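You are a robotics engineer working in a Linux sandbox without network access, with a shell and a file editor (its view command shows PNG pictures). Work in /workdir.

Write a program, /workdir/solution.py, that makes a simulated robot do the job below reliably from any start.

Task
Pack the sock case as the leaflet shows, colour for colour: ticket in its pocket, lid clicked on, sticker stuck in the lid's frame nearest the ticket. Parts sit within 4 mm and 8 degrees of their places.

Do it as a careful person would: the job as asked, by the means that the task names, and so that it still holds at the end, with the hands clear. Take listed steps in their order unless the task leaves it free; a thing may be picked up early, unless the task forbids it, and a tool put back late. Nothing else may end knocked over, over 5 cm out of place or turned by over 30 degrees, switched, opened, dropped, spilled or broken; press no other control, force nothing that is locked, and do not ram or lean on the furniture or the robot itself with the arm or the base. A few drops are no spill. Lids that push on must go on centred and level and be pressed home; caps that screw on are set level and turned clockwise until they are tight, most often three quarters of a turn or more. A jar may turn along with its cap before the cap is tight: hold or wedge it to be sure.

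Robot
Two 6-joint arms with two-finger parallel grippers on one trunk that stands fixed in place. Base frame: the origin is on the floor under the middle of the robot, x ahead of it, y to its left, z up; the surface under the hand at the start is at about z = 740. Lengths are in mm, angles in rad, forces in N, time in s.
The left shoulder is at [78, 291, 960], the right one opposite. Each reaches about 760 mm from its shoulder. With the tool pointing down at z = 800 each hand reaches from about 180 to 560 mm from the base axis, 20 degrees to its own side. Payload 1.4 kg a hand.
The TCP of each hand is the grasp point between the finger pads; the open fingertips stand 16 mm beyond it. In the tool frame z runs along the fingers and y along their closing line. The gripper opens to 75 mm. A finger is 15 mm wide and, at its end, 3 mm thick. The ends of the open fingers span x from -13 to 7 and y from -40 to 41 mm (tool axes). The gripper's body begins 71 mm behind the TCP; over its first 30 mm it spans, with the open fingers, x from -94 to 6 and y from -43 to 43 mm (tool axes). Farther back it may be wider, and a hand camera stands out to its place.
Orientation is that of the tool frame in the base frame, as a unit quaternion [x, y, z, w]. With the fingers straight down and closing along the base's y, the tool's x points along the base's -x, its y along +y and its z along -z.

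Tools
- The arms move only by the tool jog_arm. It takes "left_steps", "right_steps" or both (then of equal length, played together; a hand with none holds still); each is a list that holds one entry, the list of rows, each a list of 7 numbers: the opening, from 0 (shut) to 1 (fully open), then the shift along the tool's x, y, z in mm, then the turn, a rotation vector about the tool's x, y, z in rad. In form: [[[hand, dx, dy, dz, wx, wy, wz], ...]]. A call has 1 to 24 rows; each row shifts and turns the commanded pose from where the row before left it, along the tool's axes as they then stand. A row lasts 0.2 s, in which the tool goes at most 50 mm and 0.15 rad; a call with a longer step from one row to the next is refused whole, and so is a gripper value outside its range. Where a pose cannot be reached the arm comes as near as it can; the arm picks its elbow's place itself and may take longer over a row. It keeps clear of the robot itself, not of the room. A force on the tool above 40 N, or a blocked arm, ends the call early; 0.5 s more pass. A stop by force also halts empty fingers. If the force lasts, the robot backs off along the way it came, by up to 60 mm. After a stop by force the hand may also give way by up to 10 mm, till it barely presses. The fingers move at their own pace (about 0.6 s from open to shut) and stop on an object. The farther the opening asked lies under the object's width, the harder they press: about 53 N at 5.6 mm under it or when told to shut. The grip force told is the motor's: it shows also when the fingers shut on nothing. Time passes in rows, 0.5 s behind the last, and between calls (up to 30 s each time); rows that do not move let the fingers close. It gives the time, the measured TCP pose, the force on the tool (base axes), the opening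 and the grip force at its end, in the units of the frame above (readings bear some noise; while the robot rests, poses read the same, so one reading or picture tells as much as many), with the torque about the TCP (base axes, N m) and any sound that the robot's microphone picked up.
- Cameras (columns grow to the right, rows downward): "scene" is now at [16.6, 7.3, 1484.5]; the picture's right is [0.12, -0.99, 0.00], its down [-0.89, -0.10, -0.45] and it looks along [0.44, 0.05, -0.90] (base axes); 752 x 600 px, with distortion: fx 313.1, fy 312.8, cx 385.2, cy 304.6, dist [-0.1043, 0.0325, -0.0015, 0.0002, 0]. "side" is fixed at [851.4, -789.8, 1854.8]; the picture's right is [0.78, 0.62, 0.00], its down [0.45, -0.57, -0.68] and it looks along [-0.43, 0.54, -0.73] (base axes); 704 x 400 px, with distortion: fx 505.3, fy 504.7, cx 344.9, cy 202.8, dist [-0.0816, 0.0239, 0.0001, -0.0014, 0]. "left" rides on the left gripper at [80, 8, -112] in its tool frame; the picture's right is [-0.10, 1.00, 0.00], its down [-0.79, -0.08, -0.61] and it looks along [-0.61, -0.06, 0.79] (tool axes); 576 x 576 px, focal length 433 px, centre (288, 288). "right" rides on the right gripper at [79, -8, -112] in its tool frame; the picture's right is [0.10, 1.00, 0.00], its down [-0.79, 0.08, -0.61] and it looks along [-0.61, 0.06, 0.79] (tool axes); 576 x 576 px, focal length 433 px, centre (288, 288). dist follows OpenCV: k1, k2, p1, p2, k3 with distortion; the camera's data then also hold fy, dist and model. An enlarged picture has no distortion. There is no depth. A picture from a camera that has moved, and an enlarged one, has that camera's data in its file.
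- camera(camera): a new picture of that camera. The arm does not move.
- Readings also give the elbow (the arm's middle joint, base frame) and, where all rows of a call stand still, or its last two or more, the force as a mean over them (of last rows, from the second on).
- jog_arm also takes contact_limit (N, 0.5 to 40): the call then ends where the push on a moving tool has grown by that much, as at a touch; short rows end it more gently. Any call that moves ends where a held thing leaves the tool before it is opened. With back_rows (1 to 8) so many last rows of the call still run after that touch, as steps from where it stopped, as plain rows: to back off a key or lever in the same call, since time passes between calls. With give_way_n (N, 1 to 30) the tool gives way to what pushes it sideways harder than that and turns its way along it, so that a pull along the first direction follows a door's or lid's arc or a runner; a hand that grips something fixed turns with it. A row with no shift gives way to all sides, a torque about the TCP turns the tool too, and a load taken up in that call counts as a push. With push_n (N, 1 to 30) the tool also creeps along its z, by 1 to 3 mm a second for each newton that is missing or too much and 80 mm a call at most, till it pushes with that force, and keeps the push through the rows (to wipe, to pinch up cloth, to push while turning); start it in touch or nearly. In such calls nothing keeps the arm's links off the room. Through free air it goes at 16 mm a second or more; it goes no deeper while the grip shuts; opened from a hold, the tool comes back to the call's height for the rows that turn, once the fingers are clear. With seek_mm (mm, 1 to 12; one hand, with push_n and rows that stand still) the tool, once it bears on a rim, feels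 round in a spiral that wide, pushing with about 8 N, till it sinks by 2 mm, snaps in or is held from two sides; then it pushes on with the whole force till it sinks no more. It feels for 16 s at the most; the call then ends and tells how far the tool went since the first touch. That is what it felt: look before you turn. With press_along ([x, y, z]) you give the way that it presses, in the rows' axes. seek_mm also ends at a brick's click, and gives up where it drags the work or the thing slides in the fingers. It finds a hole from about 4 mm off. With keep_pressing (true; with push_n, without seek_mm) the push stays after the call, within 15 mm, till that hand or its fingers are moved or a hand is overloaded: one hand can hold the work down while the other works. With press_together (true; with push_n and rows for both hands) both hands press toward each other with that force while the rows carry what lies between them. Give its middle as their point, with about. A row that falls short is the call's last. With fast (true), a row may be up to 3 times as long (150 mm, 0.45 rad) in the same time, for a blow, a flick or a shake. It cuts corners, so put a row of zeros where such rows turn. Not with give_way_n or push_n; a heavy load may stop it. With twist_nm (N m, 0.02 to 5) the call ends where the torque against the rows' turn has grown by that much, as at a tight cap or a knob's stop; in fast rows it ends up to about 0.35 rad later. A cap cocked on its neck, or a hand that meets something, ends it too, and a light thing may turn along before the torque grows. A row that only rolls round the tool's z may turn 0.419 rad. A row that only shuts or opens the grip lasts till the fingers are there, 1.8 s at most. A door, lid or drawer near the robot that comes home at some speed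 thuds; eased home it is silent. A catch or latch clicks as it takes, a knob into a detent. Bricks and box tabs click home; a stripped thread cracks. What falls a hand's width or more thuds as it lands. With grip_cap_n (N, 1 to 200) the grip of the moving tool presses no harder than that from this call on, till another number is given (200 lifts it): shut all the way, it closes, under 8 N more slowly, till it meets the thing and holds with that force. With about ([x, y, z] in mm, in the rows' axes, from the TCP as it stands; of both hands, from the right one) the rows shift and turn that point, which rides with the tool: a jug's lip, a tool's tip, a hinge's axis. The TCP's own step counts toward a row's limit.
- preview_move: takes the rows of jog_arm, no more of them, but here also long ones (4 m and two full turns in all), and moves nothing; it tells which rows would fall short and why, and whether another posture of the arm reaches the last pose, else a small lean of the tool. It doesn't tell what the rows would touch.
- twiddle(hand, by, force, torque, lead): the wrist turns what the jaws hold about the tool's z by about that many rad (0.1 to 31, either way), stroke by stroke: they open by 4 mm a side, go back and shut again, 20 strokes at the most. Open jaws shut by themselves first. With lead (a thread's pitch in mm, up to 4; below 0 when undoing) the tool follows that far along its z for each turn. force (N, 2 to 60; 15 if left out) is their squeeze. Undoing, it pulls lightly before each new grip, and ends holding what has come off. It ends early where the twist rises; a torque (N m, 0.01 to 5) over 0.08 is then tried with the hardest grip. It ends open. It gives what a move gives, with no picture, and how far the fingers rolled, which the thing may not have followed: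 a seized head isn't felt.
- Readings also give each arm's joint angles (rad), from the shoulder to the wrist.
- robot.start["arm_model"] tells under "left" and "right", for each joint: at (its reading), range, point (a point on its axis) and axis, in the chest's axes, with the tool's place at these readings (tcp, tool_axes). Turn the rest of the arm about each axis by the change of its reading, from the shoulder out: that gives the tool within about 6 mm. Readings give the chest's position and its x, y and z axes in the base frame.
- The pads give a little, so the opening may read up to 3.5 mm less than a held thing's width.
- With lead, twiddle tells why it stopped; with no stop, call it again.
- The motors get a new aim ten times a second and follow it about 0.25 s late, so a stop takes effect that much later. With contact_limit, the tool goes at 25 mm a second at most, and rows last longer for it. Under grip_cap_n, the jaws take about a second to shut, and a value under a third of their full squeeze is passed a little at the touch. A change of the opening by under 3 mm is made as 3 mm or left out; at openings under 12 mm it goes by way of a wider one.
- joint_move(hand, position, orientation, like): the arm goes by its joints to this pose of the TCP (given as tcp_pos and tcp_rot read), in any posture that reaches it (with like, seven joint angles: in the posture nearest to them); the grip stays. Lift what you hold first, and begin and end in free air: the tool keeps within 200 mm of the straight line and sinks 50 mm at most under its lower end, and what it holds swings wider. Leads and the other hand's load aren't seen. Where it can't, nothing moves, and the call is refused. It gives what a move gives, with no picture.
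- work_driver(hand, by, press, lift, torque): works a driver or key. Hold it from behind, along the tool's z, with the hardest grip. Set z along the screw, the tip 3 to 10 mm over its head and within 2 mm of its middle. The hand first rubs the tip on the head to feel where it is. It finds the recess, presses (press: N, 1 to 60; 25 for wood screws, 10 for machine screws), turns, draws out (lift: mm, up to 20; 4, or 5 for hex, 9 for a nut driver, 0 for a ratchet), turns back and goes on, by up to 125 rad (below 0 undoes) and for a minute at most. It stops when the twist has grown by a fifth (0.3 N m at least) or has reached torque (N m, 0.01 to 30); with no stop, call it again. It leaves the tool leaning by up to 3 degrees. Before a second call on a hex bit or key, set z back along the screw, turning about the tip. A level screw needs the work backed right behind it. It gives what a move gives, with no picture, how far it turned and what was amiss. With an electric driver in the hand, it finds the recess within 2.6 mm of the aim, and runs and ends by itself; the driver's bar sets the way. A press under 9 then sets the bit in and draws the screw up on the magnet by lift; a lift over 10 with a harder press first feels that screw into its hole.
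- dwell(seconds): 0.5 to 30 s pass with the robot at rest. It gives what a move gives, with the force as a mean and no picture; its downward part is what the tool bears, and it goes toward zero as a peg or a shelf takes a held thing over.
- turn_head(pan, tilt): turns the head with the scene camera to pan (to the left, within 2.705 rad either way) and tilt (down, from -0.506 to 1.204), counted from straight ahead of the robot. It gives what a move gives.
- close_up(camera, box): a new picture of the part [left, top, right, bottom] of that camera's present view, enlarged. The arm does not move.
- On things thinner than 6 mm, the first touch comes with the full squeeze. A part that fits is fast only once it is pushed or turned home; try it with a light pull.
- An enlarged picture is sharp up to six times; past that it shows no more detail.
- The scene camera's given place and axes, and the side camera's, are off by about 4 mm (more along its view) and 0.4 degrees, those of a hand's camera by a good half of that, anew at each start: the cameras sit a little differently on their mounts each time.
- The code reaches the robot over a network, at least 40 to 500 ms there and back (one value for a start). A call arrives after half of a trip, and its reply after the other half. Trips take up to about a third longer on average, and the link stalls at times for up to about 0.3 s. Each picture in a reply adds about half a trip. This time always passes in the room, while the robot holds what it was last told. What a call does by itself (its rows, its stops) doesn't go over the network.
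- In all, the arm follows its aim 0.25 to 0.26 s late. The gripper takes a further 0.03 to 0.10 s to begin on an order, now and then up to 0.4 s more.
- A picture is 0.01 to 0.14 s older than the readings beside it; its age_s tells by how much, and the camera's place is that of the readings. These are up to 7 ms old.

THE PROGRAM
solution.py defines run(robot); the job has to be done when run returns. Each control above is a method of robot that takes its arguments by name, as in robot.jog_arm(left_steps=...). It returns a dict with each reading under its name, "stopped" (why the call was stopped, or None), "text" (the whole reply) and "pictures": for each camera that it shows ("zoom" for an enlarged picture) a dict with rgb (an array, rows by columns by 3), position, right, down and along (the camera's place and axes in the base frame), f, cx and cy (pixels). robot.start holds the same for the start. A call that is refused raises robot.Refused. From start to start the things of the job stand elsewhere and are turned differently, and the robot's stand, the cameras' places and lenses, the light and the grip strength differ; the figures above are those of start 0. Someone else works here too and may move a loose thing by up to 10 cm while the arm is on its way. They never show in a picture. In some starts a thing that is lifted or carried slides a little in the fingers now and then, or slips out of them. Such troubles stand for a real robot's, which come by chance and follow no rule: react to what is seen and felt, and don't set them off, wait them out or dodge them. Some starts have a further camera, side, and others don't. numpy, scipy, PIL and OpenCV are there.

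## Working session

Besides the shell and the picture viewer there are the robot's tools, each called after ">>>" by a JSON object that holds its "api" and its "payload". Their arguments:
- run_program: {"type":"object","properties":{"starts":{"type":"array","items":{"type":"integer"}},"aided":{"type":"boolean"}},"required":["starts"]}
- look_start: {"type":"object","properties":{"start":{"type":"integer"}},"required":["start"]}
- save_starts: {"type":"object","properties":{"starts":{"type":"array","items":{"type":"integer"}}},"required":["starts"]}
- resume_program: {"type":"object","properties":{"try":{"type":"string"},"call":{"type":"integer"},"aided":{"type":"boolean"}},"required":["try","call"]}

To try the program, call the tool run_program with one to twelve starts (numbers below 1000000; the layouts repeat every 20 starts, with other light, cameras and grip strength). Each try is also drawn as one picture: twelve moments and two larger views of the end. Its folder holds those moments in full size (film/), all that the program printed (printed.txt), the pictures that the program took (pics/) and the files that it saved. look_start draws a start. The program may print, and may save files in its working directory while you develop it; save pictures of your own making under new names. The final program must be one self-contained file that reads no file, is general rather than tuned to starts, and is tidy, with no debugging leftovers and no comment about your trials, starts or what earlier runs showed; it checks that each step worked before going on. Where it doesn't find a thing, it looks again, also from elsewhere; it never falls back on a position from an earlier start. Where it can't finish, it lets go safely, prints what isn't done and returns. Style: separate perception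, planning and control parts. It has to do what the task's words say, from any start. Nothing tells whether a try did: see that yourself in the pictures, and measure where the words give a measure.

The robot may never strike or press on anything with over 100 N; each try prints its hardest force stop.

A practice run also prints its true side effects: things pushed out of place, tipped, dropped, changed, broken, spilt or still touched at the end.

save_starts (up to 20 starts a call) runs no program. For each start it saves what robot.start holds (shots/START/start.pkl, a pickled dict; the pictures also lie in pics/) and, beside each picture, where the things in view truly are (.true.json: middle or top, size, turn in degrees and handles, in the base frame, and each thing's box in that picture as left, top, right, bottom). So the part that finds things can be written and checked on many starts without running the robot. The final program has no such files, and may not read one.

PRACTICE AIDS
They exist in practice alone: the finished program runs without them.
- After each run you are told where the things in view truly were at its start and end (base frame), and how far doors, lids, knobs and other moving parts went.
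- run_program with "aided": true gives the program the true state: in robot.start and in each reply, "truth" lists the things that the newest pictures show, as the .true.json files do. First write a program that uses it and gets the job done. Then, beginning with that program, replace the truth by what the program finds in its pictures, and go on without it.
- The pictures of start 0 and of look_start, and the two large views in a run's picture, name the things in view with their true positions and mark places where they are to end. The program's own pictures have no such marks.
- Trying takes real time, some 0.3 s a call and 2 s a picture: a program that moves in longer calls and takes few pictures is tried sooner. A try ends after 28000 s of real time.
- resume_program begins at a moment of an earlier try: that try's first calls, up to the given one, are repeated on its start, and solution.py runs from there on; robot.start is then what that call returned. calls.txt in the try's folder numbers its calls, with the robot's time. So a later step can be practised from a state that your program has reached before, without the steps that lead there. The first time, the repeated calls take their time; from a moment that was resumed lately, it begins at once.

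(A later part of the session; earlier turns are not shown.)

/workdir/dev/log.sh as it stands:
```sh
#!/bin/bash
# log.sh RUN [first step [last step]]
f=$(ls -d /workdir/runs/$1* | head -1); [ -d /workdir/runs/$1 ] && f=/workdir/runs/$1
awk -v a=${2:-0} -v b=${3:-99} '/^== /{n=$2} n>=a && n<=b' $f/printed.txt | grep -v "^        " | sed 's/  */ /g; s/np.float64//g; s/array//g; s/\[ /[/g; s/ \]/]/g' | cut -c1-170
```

```bash
cd /workdir; cat src/g_planning.py src/h_control.py
```

```text
# =============================================================================================
# Planning
# =============================================================================================


def lattice(xs, ys, zs):
    return np.array(list(itertools.product(xs, ys, zs)), float)


GRIPPER_BODY = np.vstack([
    lattice((-94, -69, -44, -19, 6), (-43, -21, 0, 21, 43), (-71, -101)),
    lattice((-76, -44, -12), (-32, 0, 32), (-130, -165, -200)),
    lattice((30, 60), (-25, 0, 25), (-112,)),
    [(x, y, z) for x, z in ((97, -99), (111, -117), (77, -143)) for y in (-30, 0, 30)]])
FINGERTIP = np.array([-1.5, 0.0, 13.0])
CARD_GAP, RIM_GAP, HANDLE_GAP, STICKER_GAP, ROLL_GAPS = 16.0, 20.0, 34.0, 50.0, (68.0, 58.0)
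CARD_WIDTHS, HANDLE_WIDTHS, ROLL_WIDTHS = (0.45, 4), (9, 20), (34, 53)
ROLL_GRIP, LID_LIFTS = 12.0, (85, 45)


def finger_points(gap):
    upper = np.array([(7.3, 26, -52), (8, 36, -70), (-30, 18, -70), (-50, 0, -45)]) + Y * gap / 2
    return np.vstack([finger_corners(gap, 1), finger_corners(gap, -1), upper, upper * [1, -1, 1]])


class Obstacle:
    """A box on a pose, which a radius widens and rounds in plan; fingers may enter a hollow one."""

    def __init__(self, T, half, height, radius=0.0, hollow=False):
        self.T, self.half, self.height = T, np.array(half, float), height
        self.radius, self.hollow = radius, hollow

    def distance(self, points):
        local = apply(inverse(self.T), points)
        dx, dy = np.abs(local[..., 0]) - self.half[0], np.abs(local[..., 1]) - self.half[1]
        plan = (np.hypot(np.maximum(dx, 0), np.maximum(dy, 0)) + np.minimum(np.maximum(dx, dy), 0)
                - self.radius)
        up = np.abs(local[..., 2] - self.height / 2) - self.height / 2
        return np.hypot(np.maximum(plan, 0), np.maximum(up, 0)) + np.minimum(np.maximum(plan, up), 0)


ROBOT_BODY = [Obstacle(shift(0, 0, 600), (164, 400), 262), Obstacle(shift(0, 0, 850), (60, 50), 700)] + [
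    Obstacle(shift(60, y, 850), (0, 0), 160, 64) for y in (-300, 300)]
MAT_TOP = Obstacle(shift(0, 0, 0), (2000, 2000), MAT)


def clearance(poses, points, obstacles, enough=25.0):
    """For each hand pose, the least distance of these tool points from the obstacles."""
    least = np.full(len(poses), enough)
    placed = points @ np.swapaxes(poses[:, :3, :3], 1, 2) + poses[:, None, :3, 3]
    middle, size = placed.mean(1), np.linalg.norm(points - points.mean(0), axis=1).max()
    for obstacle in obstacles:
        near = obstacle.distance(middle) < size + enough
        least[near] = np.minimum(least[near], obstacle.distance(placed[near]).min(1, initial=enough))
    return least


def merit(arm, poses, gap, obstacles, lifts=(0,)):
    """How well an arm takes each hand pose and those straight over it: 1 is easy, 0 is just so."""
    lifted = np.array([raised(poses, lift) for lift in lifts])
    flat, fingers = lifted.reshape(-1, 4, 4), finger_points(gap)
    merits = arm.room(flat) / 0.25 - 1
    near = np.flatnonzero(merits > -1.4)
    q = arm.calibration.joints(flat[near])
    merits[near] = np.min([
        (arm.kinematics.room(q) - 0.04) / 0.25,
        (clearance(arm.kinematics.forward(q), np.vstack([GRIPPER_BODY, fingers]), ROBOT_BODY) - 1) / 12,
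        (clearance(flat[near], GRIPPER_BODY, obstacles + [MAT_TOP]) - 3) / 15,
        clearance(flat[near], fingers, [o for o in obstacles if not o.hollow]) / 9], 0)
    for failed in arm.failures:
        alike = (flat[:, :3, :3] * failed[:3, :3]).sum((1, 2)) > 1 + 2 * np.cos(20 * DEG)
        merits = np.minimum(merits, 1) - 0.6 * (alike & (np.linalg.norm((flat - failed)[:, :2, 3], axis=1) < 30))
    return np.minimum(merits, 1).reshape(lifted.shape[:-2]).min(0)


def raised(T, height):
    return shift(z=height) @ T


class Move:
    """A way to take a thing from one place to another: the hand's poses at both ends."""

    def __init__(self, score, merit, arm, pick, place):
        self.score, self.merit, self.arm, self.pick, self.place = score, merit, arm, pick, place


def plan_move(arms, picks, places, costs, gaps, lifts, obstacles):
    """The best move, where picks[g] and places[g] hold the hand's possible poses with grasp g."""
    moves = []
    for rank, arm in enumerate(arms):
        ends = []
        for poses, gap, lift in zip((picks, places), gaps, lifts):
            merits = merit(arm, np.asarray(poses), gap, obstacles, (0, lift))
            twist = np.abs(arm.kinematics.solve(np.asarray(poses))[..., 4:]).sum(-1)
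            scores = np.where(merits > 0, merits - 0.12 * twist, merits - 9)
            ends.append((scores.max(1), scores.argmax(1), merits))
        (first, i, pick_merits), (second, j, place_merits) = ends
        scores = np.minimum(first, second) + 0.2 * (first + second) - costs - 0.4 * rank
        g = int(scores.argmax())
        moves.append(Move(scores[g], min(pick_merits[g, i[g]], place_merits[g, j[g]]), arm,
                          picks[g][i[g]], places[g][j[g]]))
    return max(moves, key=lambda move: move.score)


def plan_view(arm, target, yaw, distance, obstacles, lowest=880.0):
    """A hand pose, near the given yaw and distance, whose camera looks at the target."""
    sight = np.array([-0.5, 0.0, 0.866])
    poses, costs = [], []
    for swing, pitch, farther in itertools.product((0, -15, 15, -30, 30, -50, 50), range(-20, 41, 5),
                                                   (0, -30, 40, 80, 130)):
        T = tool(yaw + swing * DEG, pitch * DEG)
        T[:3, 3] = target - T[:3, :3] @ (sight * (distance + farther) + arm.mount[:3, 3])
        poses.append(T)
        costs.append(abs(swing) / 60 + abs(pitch - 10) / 100 + abs(farther) / 200)
    poses = np.array(poses)
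    merits = merit(arm, poses, arm.gap, obstacles)
    scores = np.where((merits > 0) & (poses[:, 2, 3] >= lowest), merits - costs, -np.inf)
    return poses[scores.argmax()] if np.isfinite(scores.max()) else None


def top_grasp(top, yaw, pitch, depth):
    """The hand over a point of a thing's top, its fingers' lowest corner that far under it."""
    T = tool(yaw, pitch) @ pose(p=-FINGERTIP)
    return pose(p=top - Z * (depth + apply(T, finger_corners(0, 1)[1:4])[:, 2].min())) @ T


def plan_ridge(arms, holds, depth, source, targets, gap, lifts, obstacles):
    """A move of a thing held across a ridge along its y; holds are (point of the top, end, cost).

    The hand's camera looks along the ridge toward that end.
    """
    picks, places, costs = [], [], []
    for (top, end, cost), pitch in itertools.product(holds, range(-25, 51, 5)):
        grasp = top_grasp(np.array(top, float), -end * np.pi / 2, pitch * DEG, depth)
        picks.append([source @ grasp])
        places.append([target @ grasp for target in targets])
        costs.append(cost + abs(pitch - 8) / 100)
    return plan_move(arms, picks, places, np.array(costs), (gap, gap), lifts, obstacles)


def either_way(T):
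    return [T, T @ turn(Z * np.pi)]


def plan_card(arms, card, source, targets, obstacles):
    """A card is held near the end that the camera looks at."""
    holds = [((0, end * (card.length / 2 - inset), card.height), end, abs(inset - card.insets[0]) / 100)
             for end in (1, -1) for inset in card.insets]
    return plan_ridge(arms, holds, card.depth, source, targets, CARD_GAP, (50, 60), obstacles)


def plan_lid(arms, source, targets, lifts, obstacles):
    holds = [((0, along, LID_TOP + HANDLE_HEIGHT), end, abs(along) / 60)
             for end in (1, -1) for along in (0, -15, 15)]
    return plan_ridge(arms, holds, 15, source, targets, HANDLE_GAP, lifts, obstacles)


def plan_case_slide(arms, case, vector, obstacles):
    """The case is slid by the rim of a side wall."""
    source = case @ turn(Z * np.pi / 2)
    holds = [((side * (CASE_INNER[1] + CASE_OUTER[1]) / 2, along, CASE_RIM), end, abs(along) / 100)
             for side in (1, -1) for end in (1, -1) for along in (0, 30, 55)]
    return plan_ridge(arms, holds, 8, source, [pose(p=vector) @ source], RIM_GAP, (30, 30), obstacles)


def plan_rack_slide(arms, rack, card, vector, obstacles):
    """The rack is slid by the middle of a divider that stands in it."""
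    source = rack @ card.in_rack
    holds = [((0, 0, card.height), end, 0) for end in (1, -1)]
    return plan_ridge(arms, holds, 22, source, [pose(p=vector) @ source], CARD_GAP, (40, 40), obstacles)


def plan_room(arms, case, lid, rack, block, obstacles):
    """Short slides, as (thing, goal), that bring the case's far side and the ticket within reach."""
    goals = []
    if plan_lid(arms, lid, either_way(case @ shift(z=LID_SEAT)), LID_LIFTS, obstacles).merit < 0.3:
        free = POCKET_FRONT - apply(inverse(case), block[:3, 3])[0] - BLOCK_HALF[0]
        nearer = np.clip(free - 6, 0, 33)
        goals.append(("case", apply(case, (-nearer, -np.sqrt(44 ** 2 - nearer ** 2), 0))))
    elif plan_card(arms, TICKET, rack @ TICKET.in_rack, [case @ POCKET], obstacles).merit < 0.15:
        farther = np.clip(205 - (rack @ TICKET.in_rack)[0, 3], 10, 40)
        free = apply(inverse(rack), lid[:3, 3])[0] - LID_HALF[0] - RACK_HALF[0]
        if free < farther + 1:
            goals.append(("lid", lid[:3, 3] + X * (farther + 4 - free)))
        goals.append(("rack", rack[:3, 3] + X * farther))
    return goals


def scooping(sticker, tilt, y, z, gap):
    """The hand, tilted from level, with its lower fingertip at y and z of the sticker's frame."""
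    sideways = pose(np.array([-X, -Z, -Y]).T)
    return sticker @ shift(0, y, z) @ turn(X * tilt) @ sideways @ shift(0, -gap / 2, -16)


def plan_press(arms, first, last, obstacles):
    """The shut fingertips go to two points and those between them, turned alike."""
    ways = list(itertools.product(range(0, 360, 15), range(0, 46, 5)))
    picks, places = ([[top_grasp(point, yaw * DEG, pitch * DEG, 0)] for yaw, pitch in ways]
                     for point in (first, last))
    return plan_move(arms, picks, places, np.array(ways)[:, 1] / 100, (0, 0), (40, 40), obstacles)


def plan_roll(arms, source, targets, obstacles):
    """A standing roll is held round its top, at one pitch from start to end."""
    pitches = np.arange(-30, 56, 5)
    grasps = np.array([[top_grasp(Z * ROLL_HALF, yaw * DEG, pitch * DEG, 20) for yaw in range(0, 360, 15)]
                       for pitch in pitches])
    places = np.concatenate([pose(p=target) @ grasps for target in targets], 1)
    return plan_move(arms, pose(p=source) @ grasps, places, np.abs(pitches - 5) / 100,
                     ROLL_GAPS, (60, 75), obstacles)


def roll_obstacle(T, hollow=False):
    if T[2, 2] ** 2 > 0.8:
        return Obstacle(pose(p=T[:3, 3] - Z * ROLL_HALF), (0, 0), 2 * ROLL_HALF, ROLL_RADIUS, hollow)
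    lying = level(*(T[:3, 3] - Z * ROLL_RADIUS), np.arctan2(T[1, 2], T[0, 2]))
    return Obstacle(lying, (ROLL_HALF, ROLL_RADIUS), 2 * ROLL_RADIUS, 0, hollow)
# =============================================================================================
# Control
# =============================================================================================


class Trouble(Exception):
    """A step didn't go as it should."""


def reading(reply, side):
    return pose(Rotation.from_quat(reply[side + "_tcp_rot"]).as_matrix(), reply[side + "_tcp_pos"])


class Trail:
    """How far each joint stays behind its command: a bias that goes with posture, and friction."""

    FRICTION = np.array([5.5, 22.0, 14.0, 13.0, 12.0, 12.0]) * 1e-3

    def __init__(self):
        self.x = np.c_[np.zeros(6), self.FRICTION]
        self.cov = np.tile(np.diag([0.008, 0.002]) ** 2, (6, 1, 1))

    def expected(self, way):
        return self.x[:, 0] + way * self.x[:, 1]

    def learn(self, way, trail, sliding, travelled):
        """One step of a Kalman filter, for the joints that were sliding their way."""
        self.cov[:, 0, 0] += 0.002 ** 2 + 0.012 ** 2 * travelled
        H = np.c_[np.ones(6), way]
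        PH = np.einsum("nij,nj->ni", self.cov, H)
        gain = PH * (sliding / ((H * PH).sum(1) + 0.002 ** 2))[:, None]
        self.x += gain * (trail - self.expected(way))[:, None]
        self.cov -= gain[:, :, None] * PH[:, None]
        self.x = np.clip(self.x, [-0.045, 0.003], np.c_[np.full(6, 0.045), 1.6 * self.FRICTION])


class Arm:
    """One arm, moved in true poses; its joints' friction and play are met by commanding past each aim.

    motors holds the joints' readings, q the angles of the links, which lag them by the play.
    """

    STIFFNESS = np.array([55.0, 55.0, 55.0, 11.0, 11.0, 10.0]) * 1e3
    PLAY = np.array([2.9, 1.3, 0.5, 0.8, 2.7, 1.0]) * 1e-3
    FULL_GAP = 75.0

    def __init__(self, robot, side):
        self.robot, self.side = robot, side
        self.kinematics = Kinematics(robot.start["arm_model"][side])
        self.calibration = Calibration(self.kinematics)
        self.command = reading(robot.start, side)
        self.given_mount = inverse(self.command) @ View(robot.start["pictures"][side]).T
        self.mount = self.given_mount
        self.opening = 1.0
        self.trail, self.failures = Trail(), []
        self.way, self.q = np.zeros(6), self.kinematics.solve(self.command)
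        self.note(robot.start)

    def turn_to(self, T):
        self.motors = self.kinematics.solve(T)
        self.q = np.clip(self.q, self.motors - self.PLAY, self.motors + self.PLAY)

    def note(self, reply):
        self.turn_to(reading(reply, self.side))
        self.elbow = reply[self.side + "_joint angles"][3]
        self.gap = reply[self.side + "_finger_gap"]
        self.force = np.array(reply[self.side + "_ft_force"])
        self.text = reply.get("text", "")
        self.time = reply["time_s"]  #D
        Arm.truth = reply.get("truth")  #D

    def holds(self):
        return self.opening == 0

    @property
    def pose(self):
        return self.calibration.hand(self.q)

    def room(self, poses):
        return self.kinematics.room(self.kinematics.solve(poses) - self.calibration.offsets)

    def look(self, box=None):
        """A picture from the hand's camera, posed where that truly is, the gripper masked."""
        if box is None:
            view = View(self.robot.camera(camera=self.side)["pictures"][self.side])
            self.turn_to(view.reported @ inverse(self.given_mount))
        else:
            view = View(self.robot.close_up(camera=self.side, box=box)["pictures"]["zoom"])
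        view.T = (self.pose @ self.mount @ inverse(self.given_mount)
                  @ inverse(self.kinematics.forward(self.motors)) @ view.reported)
        cover_gripper(view, self.pose, self.gap)
        return view

    def doubt(self, point):
        """Square root of the covariance of the error with which a thing at this point is seen."""
        return 1.3 * carry(point - self.pose[:3, 3]) @ self.calibration.doubt(self.q)

    def jog(self, rows, **options):
        reply = self.robot.jog_arm(**{self.side + "_steps": [rows]}, **options)
        self.note(reply)
        for line in self.text.split("\n"):  #D
            if not line.startswith(("left_", "right_", "left joints", "right joints", "time_s", "chest", "head", "stops so far")): print("   !", line[:300])  #D
        return reply

    def send(self, aims, gap=None, **options):
        """Commands these joint angles in turn, as rows; the fingers go evenly to the gap."""
        limits, rows = self.kinematics.limits, []
        first, last = self.opening, self.opening if gap is None else gap / self.FULL_GAP
        for k, q in enumerate(aims):
            self.opening = first + (last - first) * min((k + 1) / max(len(aims) - 2, 1), 1)
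            aim = self.kinematics.forward(np.clip(q, limits[:, 0] + 0.02, limits[:, 1] - 0.02))
            twist = difference(self.command, aim)
            count = int(max(np.linalg.norm(twist[:3]) / 48, np.linalg.norm(twist[3:]) / 0.145)) + 1
            for _ in range(count):
                axes = self.command[:3, :3].T / count
                rows.append([self.opening, *(axes @ twist[:3]).tolist(), *(axes @ twist[3:]).tolist()])
                self.command = displaced(self.command, twist / count)
        for first in range(0, len(rows), 24):
            stopped = self.jog(rows[first:first + 24], **options)["stopped"]
            if stopped:
                self.rest()
                raise Trouble(f"the {self.side} arm was stopped: {stopped}")
            if "out of reach" in self.text:
                self.fall_short(aims[-1], first + 24 < len(rows))

    def fall_short(self, aim, midway):
        """The robot has kept the hand from its command; a few millimetres don't matter."""
        self.command = self.kinematics.forward(self.motors + self.trail.expected(self.way))
        if midway or np.linalg.norm((self.kinematics.forward(aim) - self.command)[:3, 3]) > 9:
            self.failures.append(self.calibration.hand(aim))
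            raise Trouble(f"the {self.side} arm can't reach there")

    def press(self, limit, point=(0, 0, 0), until=()):
        """Presses straight down, harder and harder, till a sound is heard or the force is reached."""
        start, heard = self.motors, False
        slack = start + self.trail.expected(0)
        bend = -self.kinematics.jacobian(start, point)[2] / self.STIFFNESS
        for force in np.arange(6.0, 2 * limit, 3.0):
            self.send([slack + bend * (force - 1.5), slack + bend * force])
            print("   press", force, self.force, xyt(inverse(self.calibration.hand(start)) @ self.pose))  #D
            heard = any(sound in self.text for sound in until)
            if heard or np.linalg.norm(self.force) > limit:
                break
        self.way = np.zeros(6)
        self.send([slack + bend * force * share for share in (0.7, 0.4, 0.2, 0, 0)])
        return heard

    def relax(self):
        """Stays where it is and stops pressing on what it touches."""
        self.way = np.zeros(6)
        self.send([self.motors + self.trail.expected(0)] * 2)

    def restate(self, q):
        """In free air, commands these joint angles outright, whatever the command had come to."""
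        self.command = self.kinematics.forward(q)
        self.note(self.robot.joint_move(
            hand=self.side, position=self.command[:3, 3].tolist(), like=self.kinematics.readings(q),
            orientation=Rotation.from_matrix(self.command[:3, :3]).as_quat().tolist()))

    def inward(self, T):
        way = (self.kinematics.base - T[:3, 3]) * (1, 1, 0)
        return way / np.linalg.norm(way)

    def come_free(self):
        """Takes the hand a little up and toward the middle of its reach."""
        T = self.kinematics.forward(self.motors)
        self.rest()
        way = self.inward(T) * np.sign(np.pi / 2 - self.motors[2])
        self.restate(self.kinematics.solve(pose(p=25 * way + 20 * Z) @ T))

    def rest(self):
        """Takes the pose that the arm has come to as its command."""
        self.command, self.way = self.kinematics.forward(self.motors), np.zeros(6)

    def follow(self, path, free=True, **options):
        """Follows joint angles; in free air it learns how far the joints trail their commands."""
        if min(self.kinematics.room(np.array(path))) < min(0.0, self.kinematics.room(self.q)) - 0.06:
            self.failures.append(self.calibration.hand(path[-1]))
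            raise Trouble(f"the {self.side} arm can't reach there")
        last, run, aims = self.q.copy(), np.zeros(6), []
        for q in path:
            step = np.where(np.abs(q - last) > 0.0015, q - last, 0)
            run = np.where(step * self.way < 0, 0, run) + np.abs(step)
            self.way = np.where(step != 0, np.sign(step), self.way)
            last += step
            aims.append(q + self.way * self.PLAY + self.trail.expected(self.way))
        travelled = np.abs(path[-1] - self.q).max()
        self.send(aims + aims[-1:] * 3, **options)
        self.q = np.where(run > 0.015, self.motors - self.way * self.PLAY, self.q)
        if free:
            trail = self.kinematics.solve(self.command) - self.motors
            if np.abs(trail).max() > 0.09 or self.elbow < self.kinematics.BEND:
                print("   ASTRAY", np.round(trail * 1e3), xyt(self.command), self.text.replace("\n", " | "))  #D
                self.failures.append(self.calibration.hand(path[-1]))
                self.come_free()
                raise Trouble(f"the {self.side} arm didn't get where it was sent")
            self.trail.learn(self.way, trail, run > 0.015, travelled)

    def line(self, start, end, step):
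        twist = difference(start, end)
        count = int(max(np.linalg.norm(twist[:3]) / step, np.linalg.norm(twist[3:]) * 250 / step)) + 1
        return [self.calibration.joints(displaced(start, twist * (k + 1) / count)) for k in range(count)]

    def move(self, *poses, step=20.0, **options):
        """Moves the hand in straight lines through these poses."""
        path = []
        for start, end in zip((self.pose,) + poses, poses):
            path += path[-1:] + self.line(start, end, step)
        self.follow(path, **options)

    def travel(self, T, height):
        """Takes the hand up to a height, round to over the pose and down to it."""
        (over_start, start), (over_end, end) = (self.aloft(P, max(height, P[2, 3])) for P in (self.pose, T))
        qa, qb = self.calibration.joints(start), self.calibration.joints(end)
        count = int(max(np.linalg.norm(difference(start, end)[:3]) / 30, np.abs(qb - qa).max() / 0.11)) + 1
        path = self.line(self.pose, over_start, 20.0) + self.line(over_start, start, 15.0)
        for share in np.r_[1:count, count - np.array([0.55, 0.3, 0.17, 0.08, 0])] / count:
            q = qa + (qb - qa) * share
            P = self.calibration.hand(q)
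            floor = start[2, 3] + (end[2, 3] - start[2, 3]) * share
            path.append(q if P[2, 3] >= floor else self.calibration.joints(self.highest(P, floor)))
        self.follow(path + self.line(end, over_end, 12.0) + self.line(over_end, T, 20.0))

    def aloft(self, T, height):
        """The way from T to a height: straight up, and on toward the shoulder where the reach ends."""
        over = self.highest(T, height)
        poses = np.array([pose(p=self.inward(T) * nearer + Z * (height - T[2, 3])) @ T
                          for nearer in range(0, 121, 8)])
        fits = np.flatnonzero(self.room(poses) > 0.06)
        return over, poses[fits[0]] if len(fits) else over

    def highest(self, T, height):
        """The pose straight over T that comes nearest to the height."""
        poses = np.array([raised(T, up) for up in np.linspace(0, height - T[2, 3], 20)])
        fits = self.room(poses) > min(0.06, self.room(T) - 0.001)
        return poses[np.flatnonzero(np.cumprod(fits))[-1]]

    def settle(self, T, within, point=(0, 0, 0), axes=np.eye(4), tries=10):
        """Creeps to a pose till a point of the hand is within (mm, degrees; along axes) of its aim."""
        weight = np.kron(np.eye(2), axes[:3, :3].T) / (np.array(within) * np.repeat((1, DEG), 3))[:, None]
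        at = pose(p=point)
        trace = []  #D
        for attempt in range(tries + 1):
            error = weight @ difference(self.pose @ at, T @ at)
            trace.append((np.round(error * within, 1), np.round(1e3 * (self.kinematics.solve(self.command) - self.motors)), self.force))  #D
            if np.abs(error).max() < 1 or attempt == tries:
                if attempt >= 6: [print("        ", *t) for t in trace]  #D
                print("     settle", attempt, np.round(error * within, 1))  #D
                return np.abs(error).max() < 1
            J = weight @ self.kinematics.jacobian(self.q, point)
            active = np.ones(6, bool)
            for _ in range(2):
                A = J * active
                step = np.linalg.solve(A.T @ A + np.eye(6) / 0.012 ** 2, A.T @ error)
                active &= (step * self.way > 0) | (np.abs(step) > 0.0012)
            self.way = np.where(active, np.sign(step), self.way)
            before = self.motors
            step = active * (self.q + 0.85 * step + self.way * self.PLAY - before)
            resting = np.clip(self.kinematics.solve(self.command) - before,
                              self.trail.expected(-0.8), self.trail.expected(0.8))
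            aim = before + step + np.where(active, self.trail.expected(self.way), resting)
            self.send([aim] * 3)
            stuck = self.way * (self.motors - before) < 0.3 * np.abs(step) - 0.0005
            self.trail.learn(self.way, aim - self.motors + 0.002 * stuck * self.way, active, 0)

    def grip(self, gap, force=200.0):
        self.opening = min(gap / self.FULL_GAP, 1.0)
        self.jog([[self.opening, 0, 0, 0, 0, 0, 0]] * 3, grip_cap_n=force)


class SceneCamera:
    """Close-ups from the head's camera, posed where that truly is."""

    def __init__(self, robot):
        self.robot = robot
        self.whole = View(robot.start["pictures"]["scene"])
        self.correction = np.eye(4)

    def look(self, T, half, height=60.0):
        """A close-up of the box that stands on the pose."""
        corners = apply(inverse(self.correction) @ T,
                        lattice((-half[0], 0, half[0]), (-half[1], 0, half[1]), (0, height)))
        uv = np.clip(self.whole.project(corners), 0, self.whole.size)
        box = np.r_[uv.min(0), uv.max(0)].tolist()
        view = View(self.robot.close_up(camera="scene", box=box)["pictures"]["zoom"])
        view.T = self.correction @ view.reported
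        return view
```

```bash
cd /workdir; dev/log.sh 027_start11 0 0 | head -70; dev/log.sh 027_start11 19 19 | head -8;  echo; dev/log.sh 027_start15 0 0 | grep -v "calib\|settle" | head -40; dev/log.sh 027_start15 19 19 | head -30
```

```text
== 0 the things found and within reach 0.0
 find case [411.7 92. 754.7 0.3 -0.3 0.] 0.97
 find rack [242.3 -207.6 749. 0. 0. -0.] 0.79
 find lid [422.2 -218. 749. 0. 0. 0.] 1.0
 find sticker's block [238.3 62.1 749. 0. 0. 0.] 0.52
 find sticker's block [238.4 62.2 749. 0. 0. 0.] 0.52
 find sticker's block [238.4 62.2 749. 0. 0. -0.] 0.61
 rolls [('teal', 279, 431), ('white', 261, 197), ('yellow', 374, 430), ('blue', 279, 514), ('teal', 202, 315), ('yellow', 469, 430), ('black', 362, 265), ('black', 519, 2
 cal [312.4 144.1 934.5] 0.81 179 [-7.1 -8.6 7.2 -1.4 -0.7 -0.6]
 cal [332.5 85.4 896.2] 0.76 155 [-2.9 -1.6 -1.7 -0.2 -0.1 0.]
 cal [407.6 187.7 911.5] 0.89 196 [5.1 1.7 -0.3 0.2 -0.6 -0.1]
 cal [340.2 127.9 896.2] 0.8 164 [-0.7 0.2 -0.6 0.2 0.2 0.]
 fingers [0.4 2.9 -3.6] 0.88
 offsets [0.62 0.18 0.12 1.54 -0.86 0.28]
 cal [332.9 12.1 934.4] 0.83 182 [-3.9 4.4 7.2 1.3 -0.7 -1.4]
 cal [322.4 99.4 888.4] 0.79 158 [-3.4 0.5 -0.4 0.4 -0.5 -0.1]
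 cal [408. -2.7 911.4] 0.8 169 [3.4 0.3 1.5 0.1 -0.5 -0.1]
 cal [354.5 36. 896.1] 0.83 171 [0.4 0.9 0.8 0.2 0.1 -0.]
 fingers [-1.5 -1.7 -1.] 0.88
 offsets [-0.92 0.12 0.28 1.24 -0.06 -2.4]
 plan lid left 0.93 pitch 45
 sight lid 0.74 138 [6.3 -3.7 6.3 -0.7 -0.7 0.2]
 settle 0 [-1.4 -1.9 0.5 -0.4 -0.2 -0.3]
Working on the things found and within reach: the fingers don't get round the lid
 find case [414.8 92.6 749. 0. 0. 0.] 0.96
 find rack [242.3 -207.6 749. 0. 0. -0.] 0.79
 find lid [422.2 -218. 749. 0. 0. 0.] 1.0
 find sticker's block [238.3 62.1 749. 0. 0. 0.] 0.51
 find sticker's block [238.3 62.2 749. 0. 0. 0.] 0.54
 find sticker's block [238.4 62.2 749. 0. 0. 0.] 0.52
 find sticker's block [238.4 62.1 749. 0. 0. -0.1] 0.62
 rolls [('teal', 279, 431), ('white', 261, 197), ('blue', 279, 514), ('yellow', 374, 430), ('yellow', 469, 430), ('black', 519, 264), ('white', 477, 530), ('teal', 202, 3
 plan lid right 1.0 pitch 5
 sight lid 0.87 159 [-5. -0.8 -1.4 0.1 0.4 0.2]
 settle 0 [0.5 2. -1.5 0.1 0.2 0.1]
 settle 1 [-0.8 -0.1 -1.3 -0.4 0.2 0.5]
 gap 15.4 [-0.1 0.2 -0.7 0.1 -0.4 0.5]
 slid [0.2 3.4 -1.9 -0.9 -0.1 -0.1]
 find lid [433.9 -218.1 749. 0. 0. 0.5] 1.0
 plan rack left 1.0 pitch 25
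 sight rack 0.52 153 [4.8 -6.2 6.2 -1. -0.2 0.2]
 settle 3 [0. -0.2 -0.6 -0.2 0.2 -0.4]
 settle 1 [-0.7 1.1 -0.1 0.2 0.5 0.3]
 gap 1.1 [-0.4 0.1 0.8 -0.1 -0.2 0.4]
 slid [-1.4 -17.9 -0.7 2.4 0.5 0.4]
 find rack [246.8 -206.6 749. 0. 0. -1.4] 0.8
== 19 the ticket in its place 806.4
 find case [411.7 91.7 749. 0. 0. -1.] 1.0
 find rack [253.9 -207.8 749. 0. 0. -0.4] 0.75
 plan ticket right -0.4 pitch 10
Working on the ticket in its place: no hand can move the ticket
 find case [411.7 91.7 749. 0. 0. -1.] 1.0
 find rack [253.9 -207.8 749. 0. 0. -0.4] 0.75
 plan ticket right -0.39 pitch 10

== 0 the things found and within reach 0.0
 find case [412.3 -106.7 742.9 0.2 0.2 0.] 0.95
 find rack [236.5 -405.5 749. 0. 0. 0.] 0.8
 find lid [416.6 -416.5 749. 0. 0. -0.] 0.98
 find sticker's block [232.7 -135.5 749. 0. 0. 0.1] 0.84
 rolls [('teal', 298, 142), ('white', 371, 59), ('yellow', 290, 238), ('teal', 213, 223), ('yellow', 263, 321), ('red', 475, 73), ('white', 462, 285), ('blue', 382, 244),
 cal [328.3 -23.7 935.1] 0.77 171 [-8.8 -4.5 -6.5 -0.2 2.4 -0.8]
 cal [316.3 -113.6 889.1] 0.83 163 [4.4 -1. 3.8 -0.1 -0.4 0.1]
 cal [401.3 0.9 903.3] 0.79 167 [-1.9 1.3 0.2 -0. -0.1 -0.]
 cal [349.3 -48.1 896.8] 0.78 160 [-1.1 -1. -1.4 0.1 0.1 -0.1]
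 fingers [-3.3 -3.4 5.3] 0.89
 offsets [-0.16 -0.47 0.39 -1.18 -1.64 -0.72]
 cal [306.6 -154.7 934.7] 0.85 187 [-9.1 -8.9 -1. -0.3 1.5 0.1]
 cal [327.9 -98.8 896.4] 0.84 167 [-1.9 2.8 -0.3 0.2 0.1 0.2]
 cal [401.9 -199.8 911.7] 0.77 168 [4. -3.4 0.2 -0.2 -0.4 -0.1]
 cal [334.7 -139. 896.4] 0.88 182 [0.2 0.4 -0.3 -0. 0.1 0.]
 fingers [2.1 -0.9 -2.2] 0.92
 offsets [0.42 -0.42 0.62 -1.35 0.46 0.52]
 plan lid right 1.0 pitch 5
 sight lid 0.76 137 [-3. 0.3 -0.4 -0.7 0.7 0.5]
 gap 15.5 [-0.5 0.9 0.2 -0.5 -0.3 -0.]
 slid [-0.9 -4.6 -2.2 1. -0.2 -0.2]
 find lid [428. -417.1 749. 0. 0. 0.1] 0.95
 plan rack right 1.0 pitch 5
 sight rack 0.58 153 [-2.5 -1.5 0.6 -0.8 0.6 0.2]
 gap 1.3 [-0.5 1.3 0.5 0. -0.2 -0.4]
 slid [1.9 -17.3 -1.4 3.7 -0.2 -1.]
 find rack [245.5 -404.3 749. 0. 0. 0.8] 0.79
== 19 the ticket in its place 510.6
 find case [409. -106. 749. 0. 0. 0.] 0.98
 find rack [244.3 -406.6 749. 0. 0. 2.4] 0.76
 plan ticket right 0.33 pitch 15
 sight rack 0.98 255 [-2.8 -1.7 2.6 -0.6 1. 0.2]
 racked 0.94 51 [0.4 -1.1 -0.1 0.1 0.2 0.3]
 TC source belief [180.4 -412. 789.6] truth-belief [-1.4 -2. -3.6] tilt 1.3 0 yaw 2.9 -88.0 
 ! right hand out of reach, approached as far as the arm can: row 1 (row 1: the arm would meet the robot's body; short by 9.0 mm and 0.017 rad)
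Working on the ticket in its place: the right arm can't reach there
 find case [409. -106. 749. 0. 0. 0.] 0.98
 find rack [244.4 -406.6 749. 0. 0. 2.4] 0.76
 plan ticket right 0.32 pitch 25
 sight rack 0.96 219 [-7.3 1.4 2.1 -0.5 2. 0.4]
 racked 0.8 43 [0.6 -1. 0. -0. -0.1 -0.1]
 TC source belief [176.6 -409.1 790.3] truth-belief [2.4 -4.9 -4.3] tilt 2.0 0 yaw 2.7 -88.0 
 ! right hand out of reach, approached as far as the arm can: row 1 (row 1: the arm would meet the robot's body; short by 7.0 mm and 0.035 rad)
Working on the ticket in its place: the right arm can't reach there
 find case [409. -106. 749. 0. 0. 0.] 0.98
 find rack [244.4 -406.6 749. 0. 0. 2.4] 0.76
 plan ticket right -0.26 pitch 15
Working on the ticket in its place: no hand can move the ticket
 find case [409. -106. 749. 0. 0. 0.] 0.98
 find rack [244.4 -406.6 749. 0. 0. 2.4] 0.77
 plan ticket right -0.26 pitch 15
Working on the ticket in its place: no hand can move the ticket
 find case [409. -106. 749. 0. 0. 0.] 0.98
 find rack [244.4 -406.6 749. 0. 0. 2.4] 0.77
 plan ticket right -0.26 pitch 15
Working on the ticket in its place: no hand can move the ticket
 find case [409. -106. 749. 0. 0. 0.] 0.98
```

```bash
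cd /workdir; cat src/j_bench.py src/b_kinematics.py src/o_run.py
```

```text
# =============================================================================================
# The job
# =============================================================================================

TRAVEL_HEIGHT = 900.0


def dump(name, view, *pairs):  #D
    im = view.rgb.copy()  #D
    for shape, T in pairs:  #D
        P, uv, n = project_edges(view, shape.seen_from(view, T), T); ok = view.shows(uv)  #D
        off = edge_offsets(view.feature(shape.feature), uv, n, 3, shape.contrast)  #D
        for u, o, s in zip(uv, off, ok):  #D
            if np.abs(u).max() < 3000: cv2.circle(im, (int((u[0]-.5)*16), int((u[1]-.5)*16)), 12, (0,0,255) if not s else (0,255,0) if abs(o) < 1 else (255,0,0), -1, cv2.LINE_AA, 4)  #D
    dump.n = getattr(dump, "n", 0) + 1  #D
    cv2.imwrite("d%03d_%s.png" % (dump.n, name), im[..., ::-1])  #D
    import pickle; maps, view._maps = view._maps, {}  #D
    pickle.dump((view.__dict__, [T for _, T in pairs]), open("d%03d_%s.pkl" % (dump.n, name), "wb")); view._maps = maps  #D
def xyt(T): return np.round(np.r_[T[:3, 3], rotvec(T[:3, :3]) / DEG], 1)  #D
def tr(label, load, case):  #D
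    things = Arm.truth["things"] if isinstance(Arm.truth, dict) else Arm.truth  #D
    mine = inverse(case @ load.place) @ load.pose; R = load.place[:3, :3]; out = ""  #D
    if things:  #D
        divs = [t for t in things if "divider" in t["name"] and t["centre"][1] > case[1, 3] - 100]  #D
        if len(divs) == 5: tr.case = np.r_[np.mean([t["centre"][:2] for t in divs], 0), MAT]  #D
        t = min(things, key=lambda t: np.linalg.norm(np.array(t["centre"]) - load.pose[:3, 3]))  #D
        if hasattr(tr, "case"): out = (np.array(t["centre"]) - tr.case - load.place[:3, 3] - R @ mine[:3, 3], t["tilt"])  #D
    print("   TR", label, np.round(R @ mine[:3, 3], 1), np.round(R @ rotvec(mine[:3, :3]) / DEG, 1), "truth-belief", out)  #D
def tc(label, T, arm=None, case=None):  #D
    if arm is not None and Arm.truth is not None: arm.robot.camera(camera="scene") if 0 else arm.jog([[arm.opening, 0, 0, 0, 0, 0, 0]])  #D
    things = Arm.truth["things"] if isinstance(Arm.truth, dict) else Arm.truth  #D
    things = [t for t in things or [] if "roll" not in t["name"]]  #D
    if not things: return  #D
    c = apply(T, (0, 0, 21)); t = min(things, key=lambda t: np.linalg.norm(np.array(t["centre"]) - c))  #D
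    if "ticket" in t["name"]: c = apply(T, (0, 0, 33))  #D
    print("   TC", label, "belief", np.round(c, 1), "truth-belief", np.round(np.array(t["centre"]) - c, 1), "tilt", round(np.arccos(min(T[2, 2], 1)) / DEG, 1), t.get("tilt"), "yaw", round(heading(T) / DEG, 1), t.get("turn", t.get("yaw")), "" if case is None else xyt(case))  #D
np.set_printoptions(suppress=True, precision=2, linewidth=170)  #D


class Bench:
    """The robot, what it knows of the things before it, and the looks that keep that true."""

    def __init__(self, robot):
        self.robot = robot
        self.left, self.right = self.arms = [Arm(robot, side) for side in ("left", "right")]
        self.scene = SceneCamera(robot)
        self.case = self.leaflet = self.rack = self.lid = self.block = self.white = self.shown = None
        self.racked = LONG_DIVIDERS + SHORT_DIVIDERS
        self.loose, self.packed = [], []
        self.ticket_in = False
        self.strictness = 1.0

    def park(self, arm):
        side = np.sign(arm.kinematics.base[1])
        place = shift(270, side * 490, 980) @ tool(side * 45 * DEG)
        if np.abs(difference(arm.pose, place)[:3]).max() > 40:
            arm.travel(place, TRAVEL_HEIGHT + 40 * arm.holds())
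            arm.restate(arm.kinematics.solve(arm.command))

    def stand_back(self):
        for arm in self.arms:
            try:
                self.park(arm)
            except Trouble:
                arm.come_free()
                self.park(arm)

    def open_hands(self):
        for arm in self.arms:
            if arm.holds():
                arm.grip(arm.FULL_GAP)

    def obstacles(self, handled=None):
        """What the hands keep clear of; the fingers may go to the handled roll."""
        things = [Obstacle(self.case, CASE_FLANGE, CASE_RIM, hollow=True),
                  Obstacle(self.leaflet, (100, 280), 350)]
        things += [roll_obstacle(self.case @ cell) for cell in self.packed]
        things += [roll_obstacle(roll.T, roll is handled) for roll in self.loose]
        if self.rack is not None:
            things.append(Obstacle(self.rack, (RACK_HALF[0], 114), 46, hollow=True))
        if self.lid is not None:
            things += [Obstacle(self.lid, LID_HALF, LID_TOP, hollow=True),
                       Obstacle(self.lid, HANDLE_HALF, LID_TOP + HANDLE_HEIGHT, hollow=True)]
        if self.block is not None:
            things.append(Obstacle(self.block @ shift(-4, 14), (34, 59), BLOCK_TOP, hollow=True))
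        if self.ticket_in:
            things.append(Obstacle(self.case @ POCKET, (1, TICKET.length / 2), TICKET.height))
        return things

    def hand_views(self, target, distance=330.0):
        """Pictures of a place from each hand that is free and can look there."""
        for arm in self.arms:
            toward = np.arctan2(*(target - arm.kinematics.base)[1::-1])
            T = plan_view(arm, target, toward, distance, [] if self.case is None else self.obstacles())
            if T is not None and not arm.holds():
                arm.travel(T, TRAVEL_HEIGHT)
                view = arm.look()
                self.park(arm)
                yield view

    def find(self, what, shape, last, region, half, shares, mark=None, doubt=spread(4, 4, yaw=3)):
        """Finds a thing where it was last seen, else by its mark round the region, also by hand.

        shares are the parts of its edges that make a find sure, and that are enough at a pinch.
        """
        def inspect(view, T):
            fit = locate(view, shape, T, doubt, draws=2500, keep=6)
            print("  find", what, xyt(fit.T), round(fit.share, 2))  #D
            dump(what, view, (shape, fit.T))  #D
            return fit, view

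        def finds():
            if last is not None:
                yield inspect(self.scene.look(last, np.add(half, 25)), last)
            wide, root = self.scene.look(region, np.add(half, (200, 260))), spread(75, 90, yaw=11)
            for view in itertools.chain([wide], self.hand_views(region[:3, 3])):
                for x in search(view, mark or shape, region, root, draws=40000, first=9, keep=3):
                    T = displaced(region, root @ x)
                    yield inspect(self.scene.look(T, np.add(half, 25)), T)
                    if view is not wide:
                        yield inspect(view, T)
                if best[0].share >= shares[1]:
                    return

        best, region = None, region if last is None else last
        for find in finds():
            if best is None or find[0].share > best[0].share:
                best = find
            if best[0].share >= shares[0]:
                break
        if best[0].share < shares[1]:
            raise Trouble(f"the {what} isn't found")
        self.shown = best[1]
        return best[0].T

    def find_case(self):
        """Finds the case; the first time, it also tells the scene camera's error."""
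        first = self.case is None
        doubt = spread(4, 4, 6, 0.5, 0.5, 3) if first else spread(4, 4, yaw=3)
        seen = self.find("case", CASE, self.case, level(480, 0, MAT), (112, 125), (0.72, 0.45), doubt=doubt)
        if first:
            seen, self.scene.correction = corrected_eye(self.shown, seen)
            self.shown.T = self.scene.correction @ self.shown.T
            self.leaflet = seen @ shift(130, -200, TABLE - MAT) @ turn(Y * 25 * DEG) @ shift(100)
            self.white = case_white(self.shown, seen)
        self.case = seen

    def find_rack(self):
        self.rack = self.find("rack", rack_shape(self.racked), self.rack, self.case @ shift(-150, -280),
                              (80, 115), (0.66, 0.4), doubt=spread(14, 6, yaw=3))

    def find_lid(self):
        self.lid = self.find("lid", LID, self.lid, self.case @ shift(0, -280), LID_HALF, (0.85, 0.6), HANDLE)

    def find_block(self):
        self.block = self.find("sticker's block", BLOCK, self.block, self.case @ shift(-150), (45, 75),
                               (0.68, 0.35))

    def find_rolls(self, view=None):
        """Finds the rolls that stand outside the case."""
        if view is None:
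            self.loose = []
            view = self.scene.look(self.case @ shift(-50, 230), (280, 330))
        tops = level(*self.case[:2, 3], MAT + ROLL_HALF + GROOVE_TOP) @ shift(-50, 200)
        for strength, top in find_spirals(view, tops, (330, 420), least=0.36):
            known = [roll.T for roll in self.loose] + [self.case @ cell for cell in self.packed]
            if all(np.linalg.norm((T - top)[:2, 3]) > 30 for T in known):
                self.loose.append(Roll(roll_colour(view, top, self.white), top @ shift(z=-GROOVE_TOP)))
        print("  rolls", [(r.colour, *np.round(r.T[:2, 3]).astype(int).tolist()) for r in self.loose])  #D

    def sight(self, arm, view, shape, T, root, what, least, **options):
        """Finds a thing in a hand's picture, near where it is expected; root is that pose's doubt."""
        fit = locate(view, shape, T, combined(arm.doubt(T[:3, 3]), root), **options)
        print("   sight", what, round(fit.share, 2), fit.count, xyt(inverse(T) @ fit.T))  #D
        dump(what, view, (shape, fit.T))  #D
        if fit.share < least * self.strictness:
            raise Trouble(f"the {arm.side} hand's camera doesn't show the {what} where it should be")
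        return fit

    def sight_case(self, arm, view, covered=(), least=0.6, doubt=1.0):
        """The case's pose as a hand's camera shows it, but for the bodies that cover it."""
        for points in list(covered) + [roll_outline(self.case @ cell) for cell in self.packed] + [
                roll_outline(roll.T) for roll in self.loose]:
            view.cover(points)
        root = doubt * spread(1, 1, yaw=0.5)
        return self.sight(arm, view, CASE, self.case, root, "case", least, draws=2500).T

    def sight_rack(self, arm, view):
        """The rack's pose as a hand's camera shows it; its long edges would hide a shift along them."""
        shape = rack_shape(self.racked)
        fit = self.sight(arm, view, shape, self.rack, spread(2, 2, yaw=1), "rack", 0.35)
        other = locate(view, shape, fit.T, spread(1, 40, 1, yaw=2, axes=fit.T))
        if other.score > fit.score + 20 and np.linalg.norm((other.T - fit.T)[:3, 3]) > 10:
            raise Trouble("the rack has been moved")
        return fit.T

    def sight_lid(self, arm, least=0.55):
        return self.sight(arm, arm.look(), LID, self.lid, spread(2, 2, 1, yaw=0.5), "lid", least).T

    def calibrate(self, arm):
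        """Learns the arm's errors from views of the case, and its camera's from its fingers."""
        centre = apply(self.case, (0, 0, 30))
        toward = np.arctan2(*(centre - arm.kinematics.base)[1::-1])
        square = heading(self.case)
        across = square - np.sign(arm.kinematics.base[1]) * np.pi / 2
        sights = []
        for yaw, distance in ((toward, 330), (square, 280), (across, 300), (toward, 240)):
            T = plan_view(arm, centre, yaw, distance, self.obstacles())
            if T is None:
                continue
            arm.travel(T, TRAVEL_HEIGHT)
            view = arm.look()
            fit = locate(view, CASE, self.case, arm.doubt(self.case[:3, 3]),
                         draws=4000 if sights else 20000, first=14 if sights else 25, keep=6)
            print("  cal", xyt(T)[:3], round(fit.share, 2), fit.count, np.round(difference(self.case, fit.T) * [1, 1, 1, 57, 57, 57], 1))  #D
            dump("cal", view, (CASE, fit.T))  #D
            if fit.share < 0.5:
                continue
            eye = self.case @ inverse(fit.T) @ view.T
            B = carry(arm.pose[:3, 3] - fit.T[:3, 3])
            sights.append((arm.q, eye, 4 * B @ fit.cov @ B.T, view))
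            arm.calibration.learn(arm.q, eye @ inverse(arm.mount), sights[-1][2])
        if len(sights) < 2:
            raise Trouble(f"the {arm.side} hand's camera doesn't show the case")
        for *_, view in sights:
            view.T, view.mask = arm.given_mount, np.zeros_like(view.mask)
        fingers = refine([sight[3] for sight in sights], finger_shape(arm.gap), np.eye(4),
                         spread(3, 3, 3), reaches=(16, 12, 8, 5, 3, 2, 2))
        print("  fingers", xyt(fingers.T)[:3], round(fingers.share, 2))  #D
        arm.mount = inverse(fingers.T) @ arm.given_mount
        arm.calibration = Calibration(arm.kinematics)
        for q, eye, cov, _ in sights:
            arm.calibration.learn(q, eye @ inverse(arm.mount), cov)
        print("  offsets", arm.calibration.offsets / DEG)  #D


class Kinematics:
    """Closed-form model of an arm, in the right arm's sense of joint angles; it takes arrays too."""

    SHOULDER, UPPER, WRIST = 20.0, 264.2, 74.1
    FOREARM = np.array([-60.2, 0.0, 244.9])
    HAND = np.array([44.1, 0.0, 166.4])
    BEND = np.arctan2(-FOREARM[0], FOREARM[2])

    def __init__(self, model):
        self.base = np.array([60.0, np.sign(model["point"][0][1]) * 300.0, 960.0])
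        self.limits = np.array(model["range"])[[0, 1, 3, 4, 5, 6]] - np.c_[[0, 0, 0, 0, 1, 0]] * np.pi / 2
        if self.base[1] > 0:
            self.limits[[0, 4, 5]] = -self.limits[[0, 4, 5], ::-1]
        self.limits[2, 0] = self.BEND + 0.27

    def links(self, q):
        offsets = (self.base, X * self.SHOULDER, Z * self.UPPER, self.FOREARM, Z * self.WRIST, 0 * Z)
        planes = ((0, 1), (2, 0), (2, 0), (2, 0), (1, 2), (0, 1))
        T, frames = np.eye(4), []
        for offset, (i, j), angle in zip(offsets, planes, np.moveaxis(q, -1, 0)):
            step = np.tile(pose(p=offset), angle.shape + (1, 1))
            step[..., i, i] = step[..., j, j] = np.cos(angle)
            step[..., j, i], step[..., i, j] = np.sin(angle), -np.sin(angle)
            T = T @ step
            frames.append(T)
        return frames

    def forward(self, q):
        return self.links(q)[-1] @ pose(p=self.HAND)

    def jacobian(self, q, point=(0, 0, 0)):
        """Twist of the tool, about a point of the tool, for each joint."""
        frames = self.links(q)
        at = frames[-1] @ np.r_[self.HAND + point, 1]
        axes = np.stack([T[..., :3, k] for T, k in zip(frames, (2, 1, 1, 1, 0, 2))], -1)
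        levers = np.stack([at[..., :3] - T[..., :3, 3] for T in frames], -1)
        return np.concatenate([np.cross(axes, levers, axis=-2), axes], -2)

    def solve(self, T):
        """Joint angles for a pose; out of reach the elbow lies straight."""
        R = T[..., :3, :3]
        wrist = T[..., :3, 3] - R @ self.HAND - self.base
        swing = np.arctan2(wrist[..., 1], wrist[..., 0])
        c, s = np.cos(swing)[..., None], np.sin(swing)[..., None]
        outward, sideways = c * R[..., 0, :] + s * R[..., 1, :], c * R[..., 1, :] - s * R[..., 0, :]
        lean = np.arctan2(outward[..., 2], R[..., 2, 2]) % (2 * np.pi)
        r = np.hypot(wrist[..., 0], wrist[..., 1]) - self.SHOULDER - self.WRIST * np.sin(lean)
        h = wrist[..., 2] - self.WRIST * np.cos(lean)
        a, b = self.UPPER, np.linalg.norm(self.FOREARM)
        fold = np.arccos(np.clip((r * r + h * h - a * a - b * b) / (2 * a * b), -1, 1))
        shoulder = np.arctan2(r, h) - np.arctan2(b * np.sin(fold), a + b * np.cos(fold))
        elbow = fold + self.BEND
        return np.stack([swing, shoulder, elbow, lean - shoulder - elbow,
                         np.arcsin(np.clip(-sideways[..., 2], -1, 1)),
                         np.arctan2(sideways[..., 0], sideways[..., 1])], -1)

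    def readings(self, q):
        """Joint angles as the robot gives them."""
        q = q * ((-1, 1, 1, 1, -1, -1) if self.base[1] > 0 else 1)
        return [*q[:2].tolist(), 0.0, *(q[2:] + (0, 0, np.pi / 2, 0)).tolist()]

    def room(self, q):
        """The least distance of any joint from its limits."""
        return np.minimum(q - self.limits[:, 0], self.limits[:, 1] - q).min(-1)


def leaflet_steps(bench):
    """The steps in the leaflet's order; its rows of rolls run from the back, each from the left."""
    rows = (("teal", "white", "white", "teal"), ("red", "yellow", "red", "yellow"),
            ("black", "black", "blue", "blue"))
    steps = [Preparation(bench)]
    steps += [DividerStep(bench, card, level(x, 0, CASE_FLOOR), 38)
              for card, x in zip(LONG_DIVIDERS, (29, -29))]
    steps += [DividerStep(bench, card, level(0, y, CASE_FLOOR, np.pi / 2), 27)
              for card, y in zip(SHORT_DIVIDERS, (58, 0, -58))]
    rolls = [RollStep(bench, colour, shift(x, y, CASE_FLOOR + ROLL_HALF))
             for x, row in zip((58, 0, -58), rows) for y, colour in zip((87, 29, -29, -87), row)]
    return steps + rolls + [Recheck(bench, rolls), TicketStep(bench), LidStep(bench), StickerStep(bench)]


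def perform(bench, step, attempts=8):
    """Takes, puts and looks till the step is seen to be done; after trouble it looks afresh."""
    load, troubles = None, 0
    for _ in range(attempts):
        bench.strictness = 1.0 if troubles < 2 else 0.65
        try:
            bench.stand_back()
            if load is not None and load.kept():
                bench.find_case()
            else:
                bench.open_hands()
                load = step.take()
            if load is not None:
                step.put(load)
            bench.stand_back()
            if step.done():
                return True
        except (Trouble, bench.robot.Refused) as trouble:
            print(f"Working on {step.name}: {trouble}")
            troubles += 1
    try:
        if load is not None and load.kept():
            load.put_back()
        bench.stand_back()
    except (Trouble, bench.robot.Refused) as trouble:
        print(f"Clearing the hands: {trouble}")
    return False


def run(robot):
    bench = Bench(robot)
    steps = leaflet_steps(bench)
    import pickle; pickle.dump(robot.start, open("start.pkl", "wb"))  #D
    for index, step in enumerate(steps):
        if ONLY and index not in ONLY: continue  #D
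        print("==", index, step.name, max(a.time for a in bench.arms))  #D
        keep(bench, steps, index)  #D
        if not perform(bench, step):
            print("Not done:", "; ".join(step.name for step in steps[index:]))
            if index > 5: continue  #D
            return


ONLY = None  #D
def keep(bench, steps, index):  #D
    import pickle  #D
    skip = ("robot", "kinematics", "calibration", "trail")  #D
    arms = [({k: v for k, v in a.__dict__.items() if k not in skip}, {k: v for k, v in a.calibration.__dict__.items() if k not in skip}, a.trail.__dict__) for a in bench.arms]  #D
    state = {k: v for k, v in bench.__dict__.items() if k not in ("robot", "left", "right", "arms", "scene", "racked", "loose", "shown")}  #D
    state["rolls"] = [(s.released and (s.released[0].arm.side, s.released[0].held, s.released[0].place, s.released[1]), getattr(s, "seen", None), s.tolerance) for s in steps[6:18]]  #D
    pickle.dump((arms, state, bench.scene.correction, [c.slot for c in bench.racked], max(a.time for a in bench.arms)), open("state%02d.pkl" % index, "wb"))  #D
```

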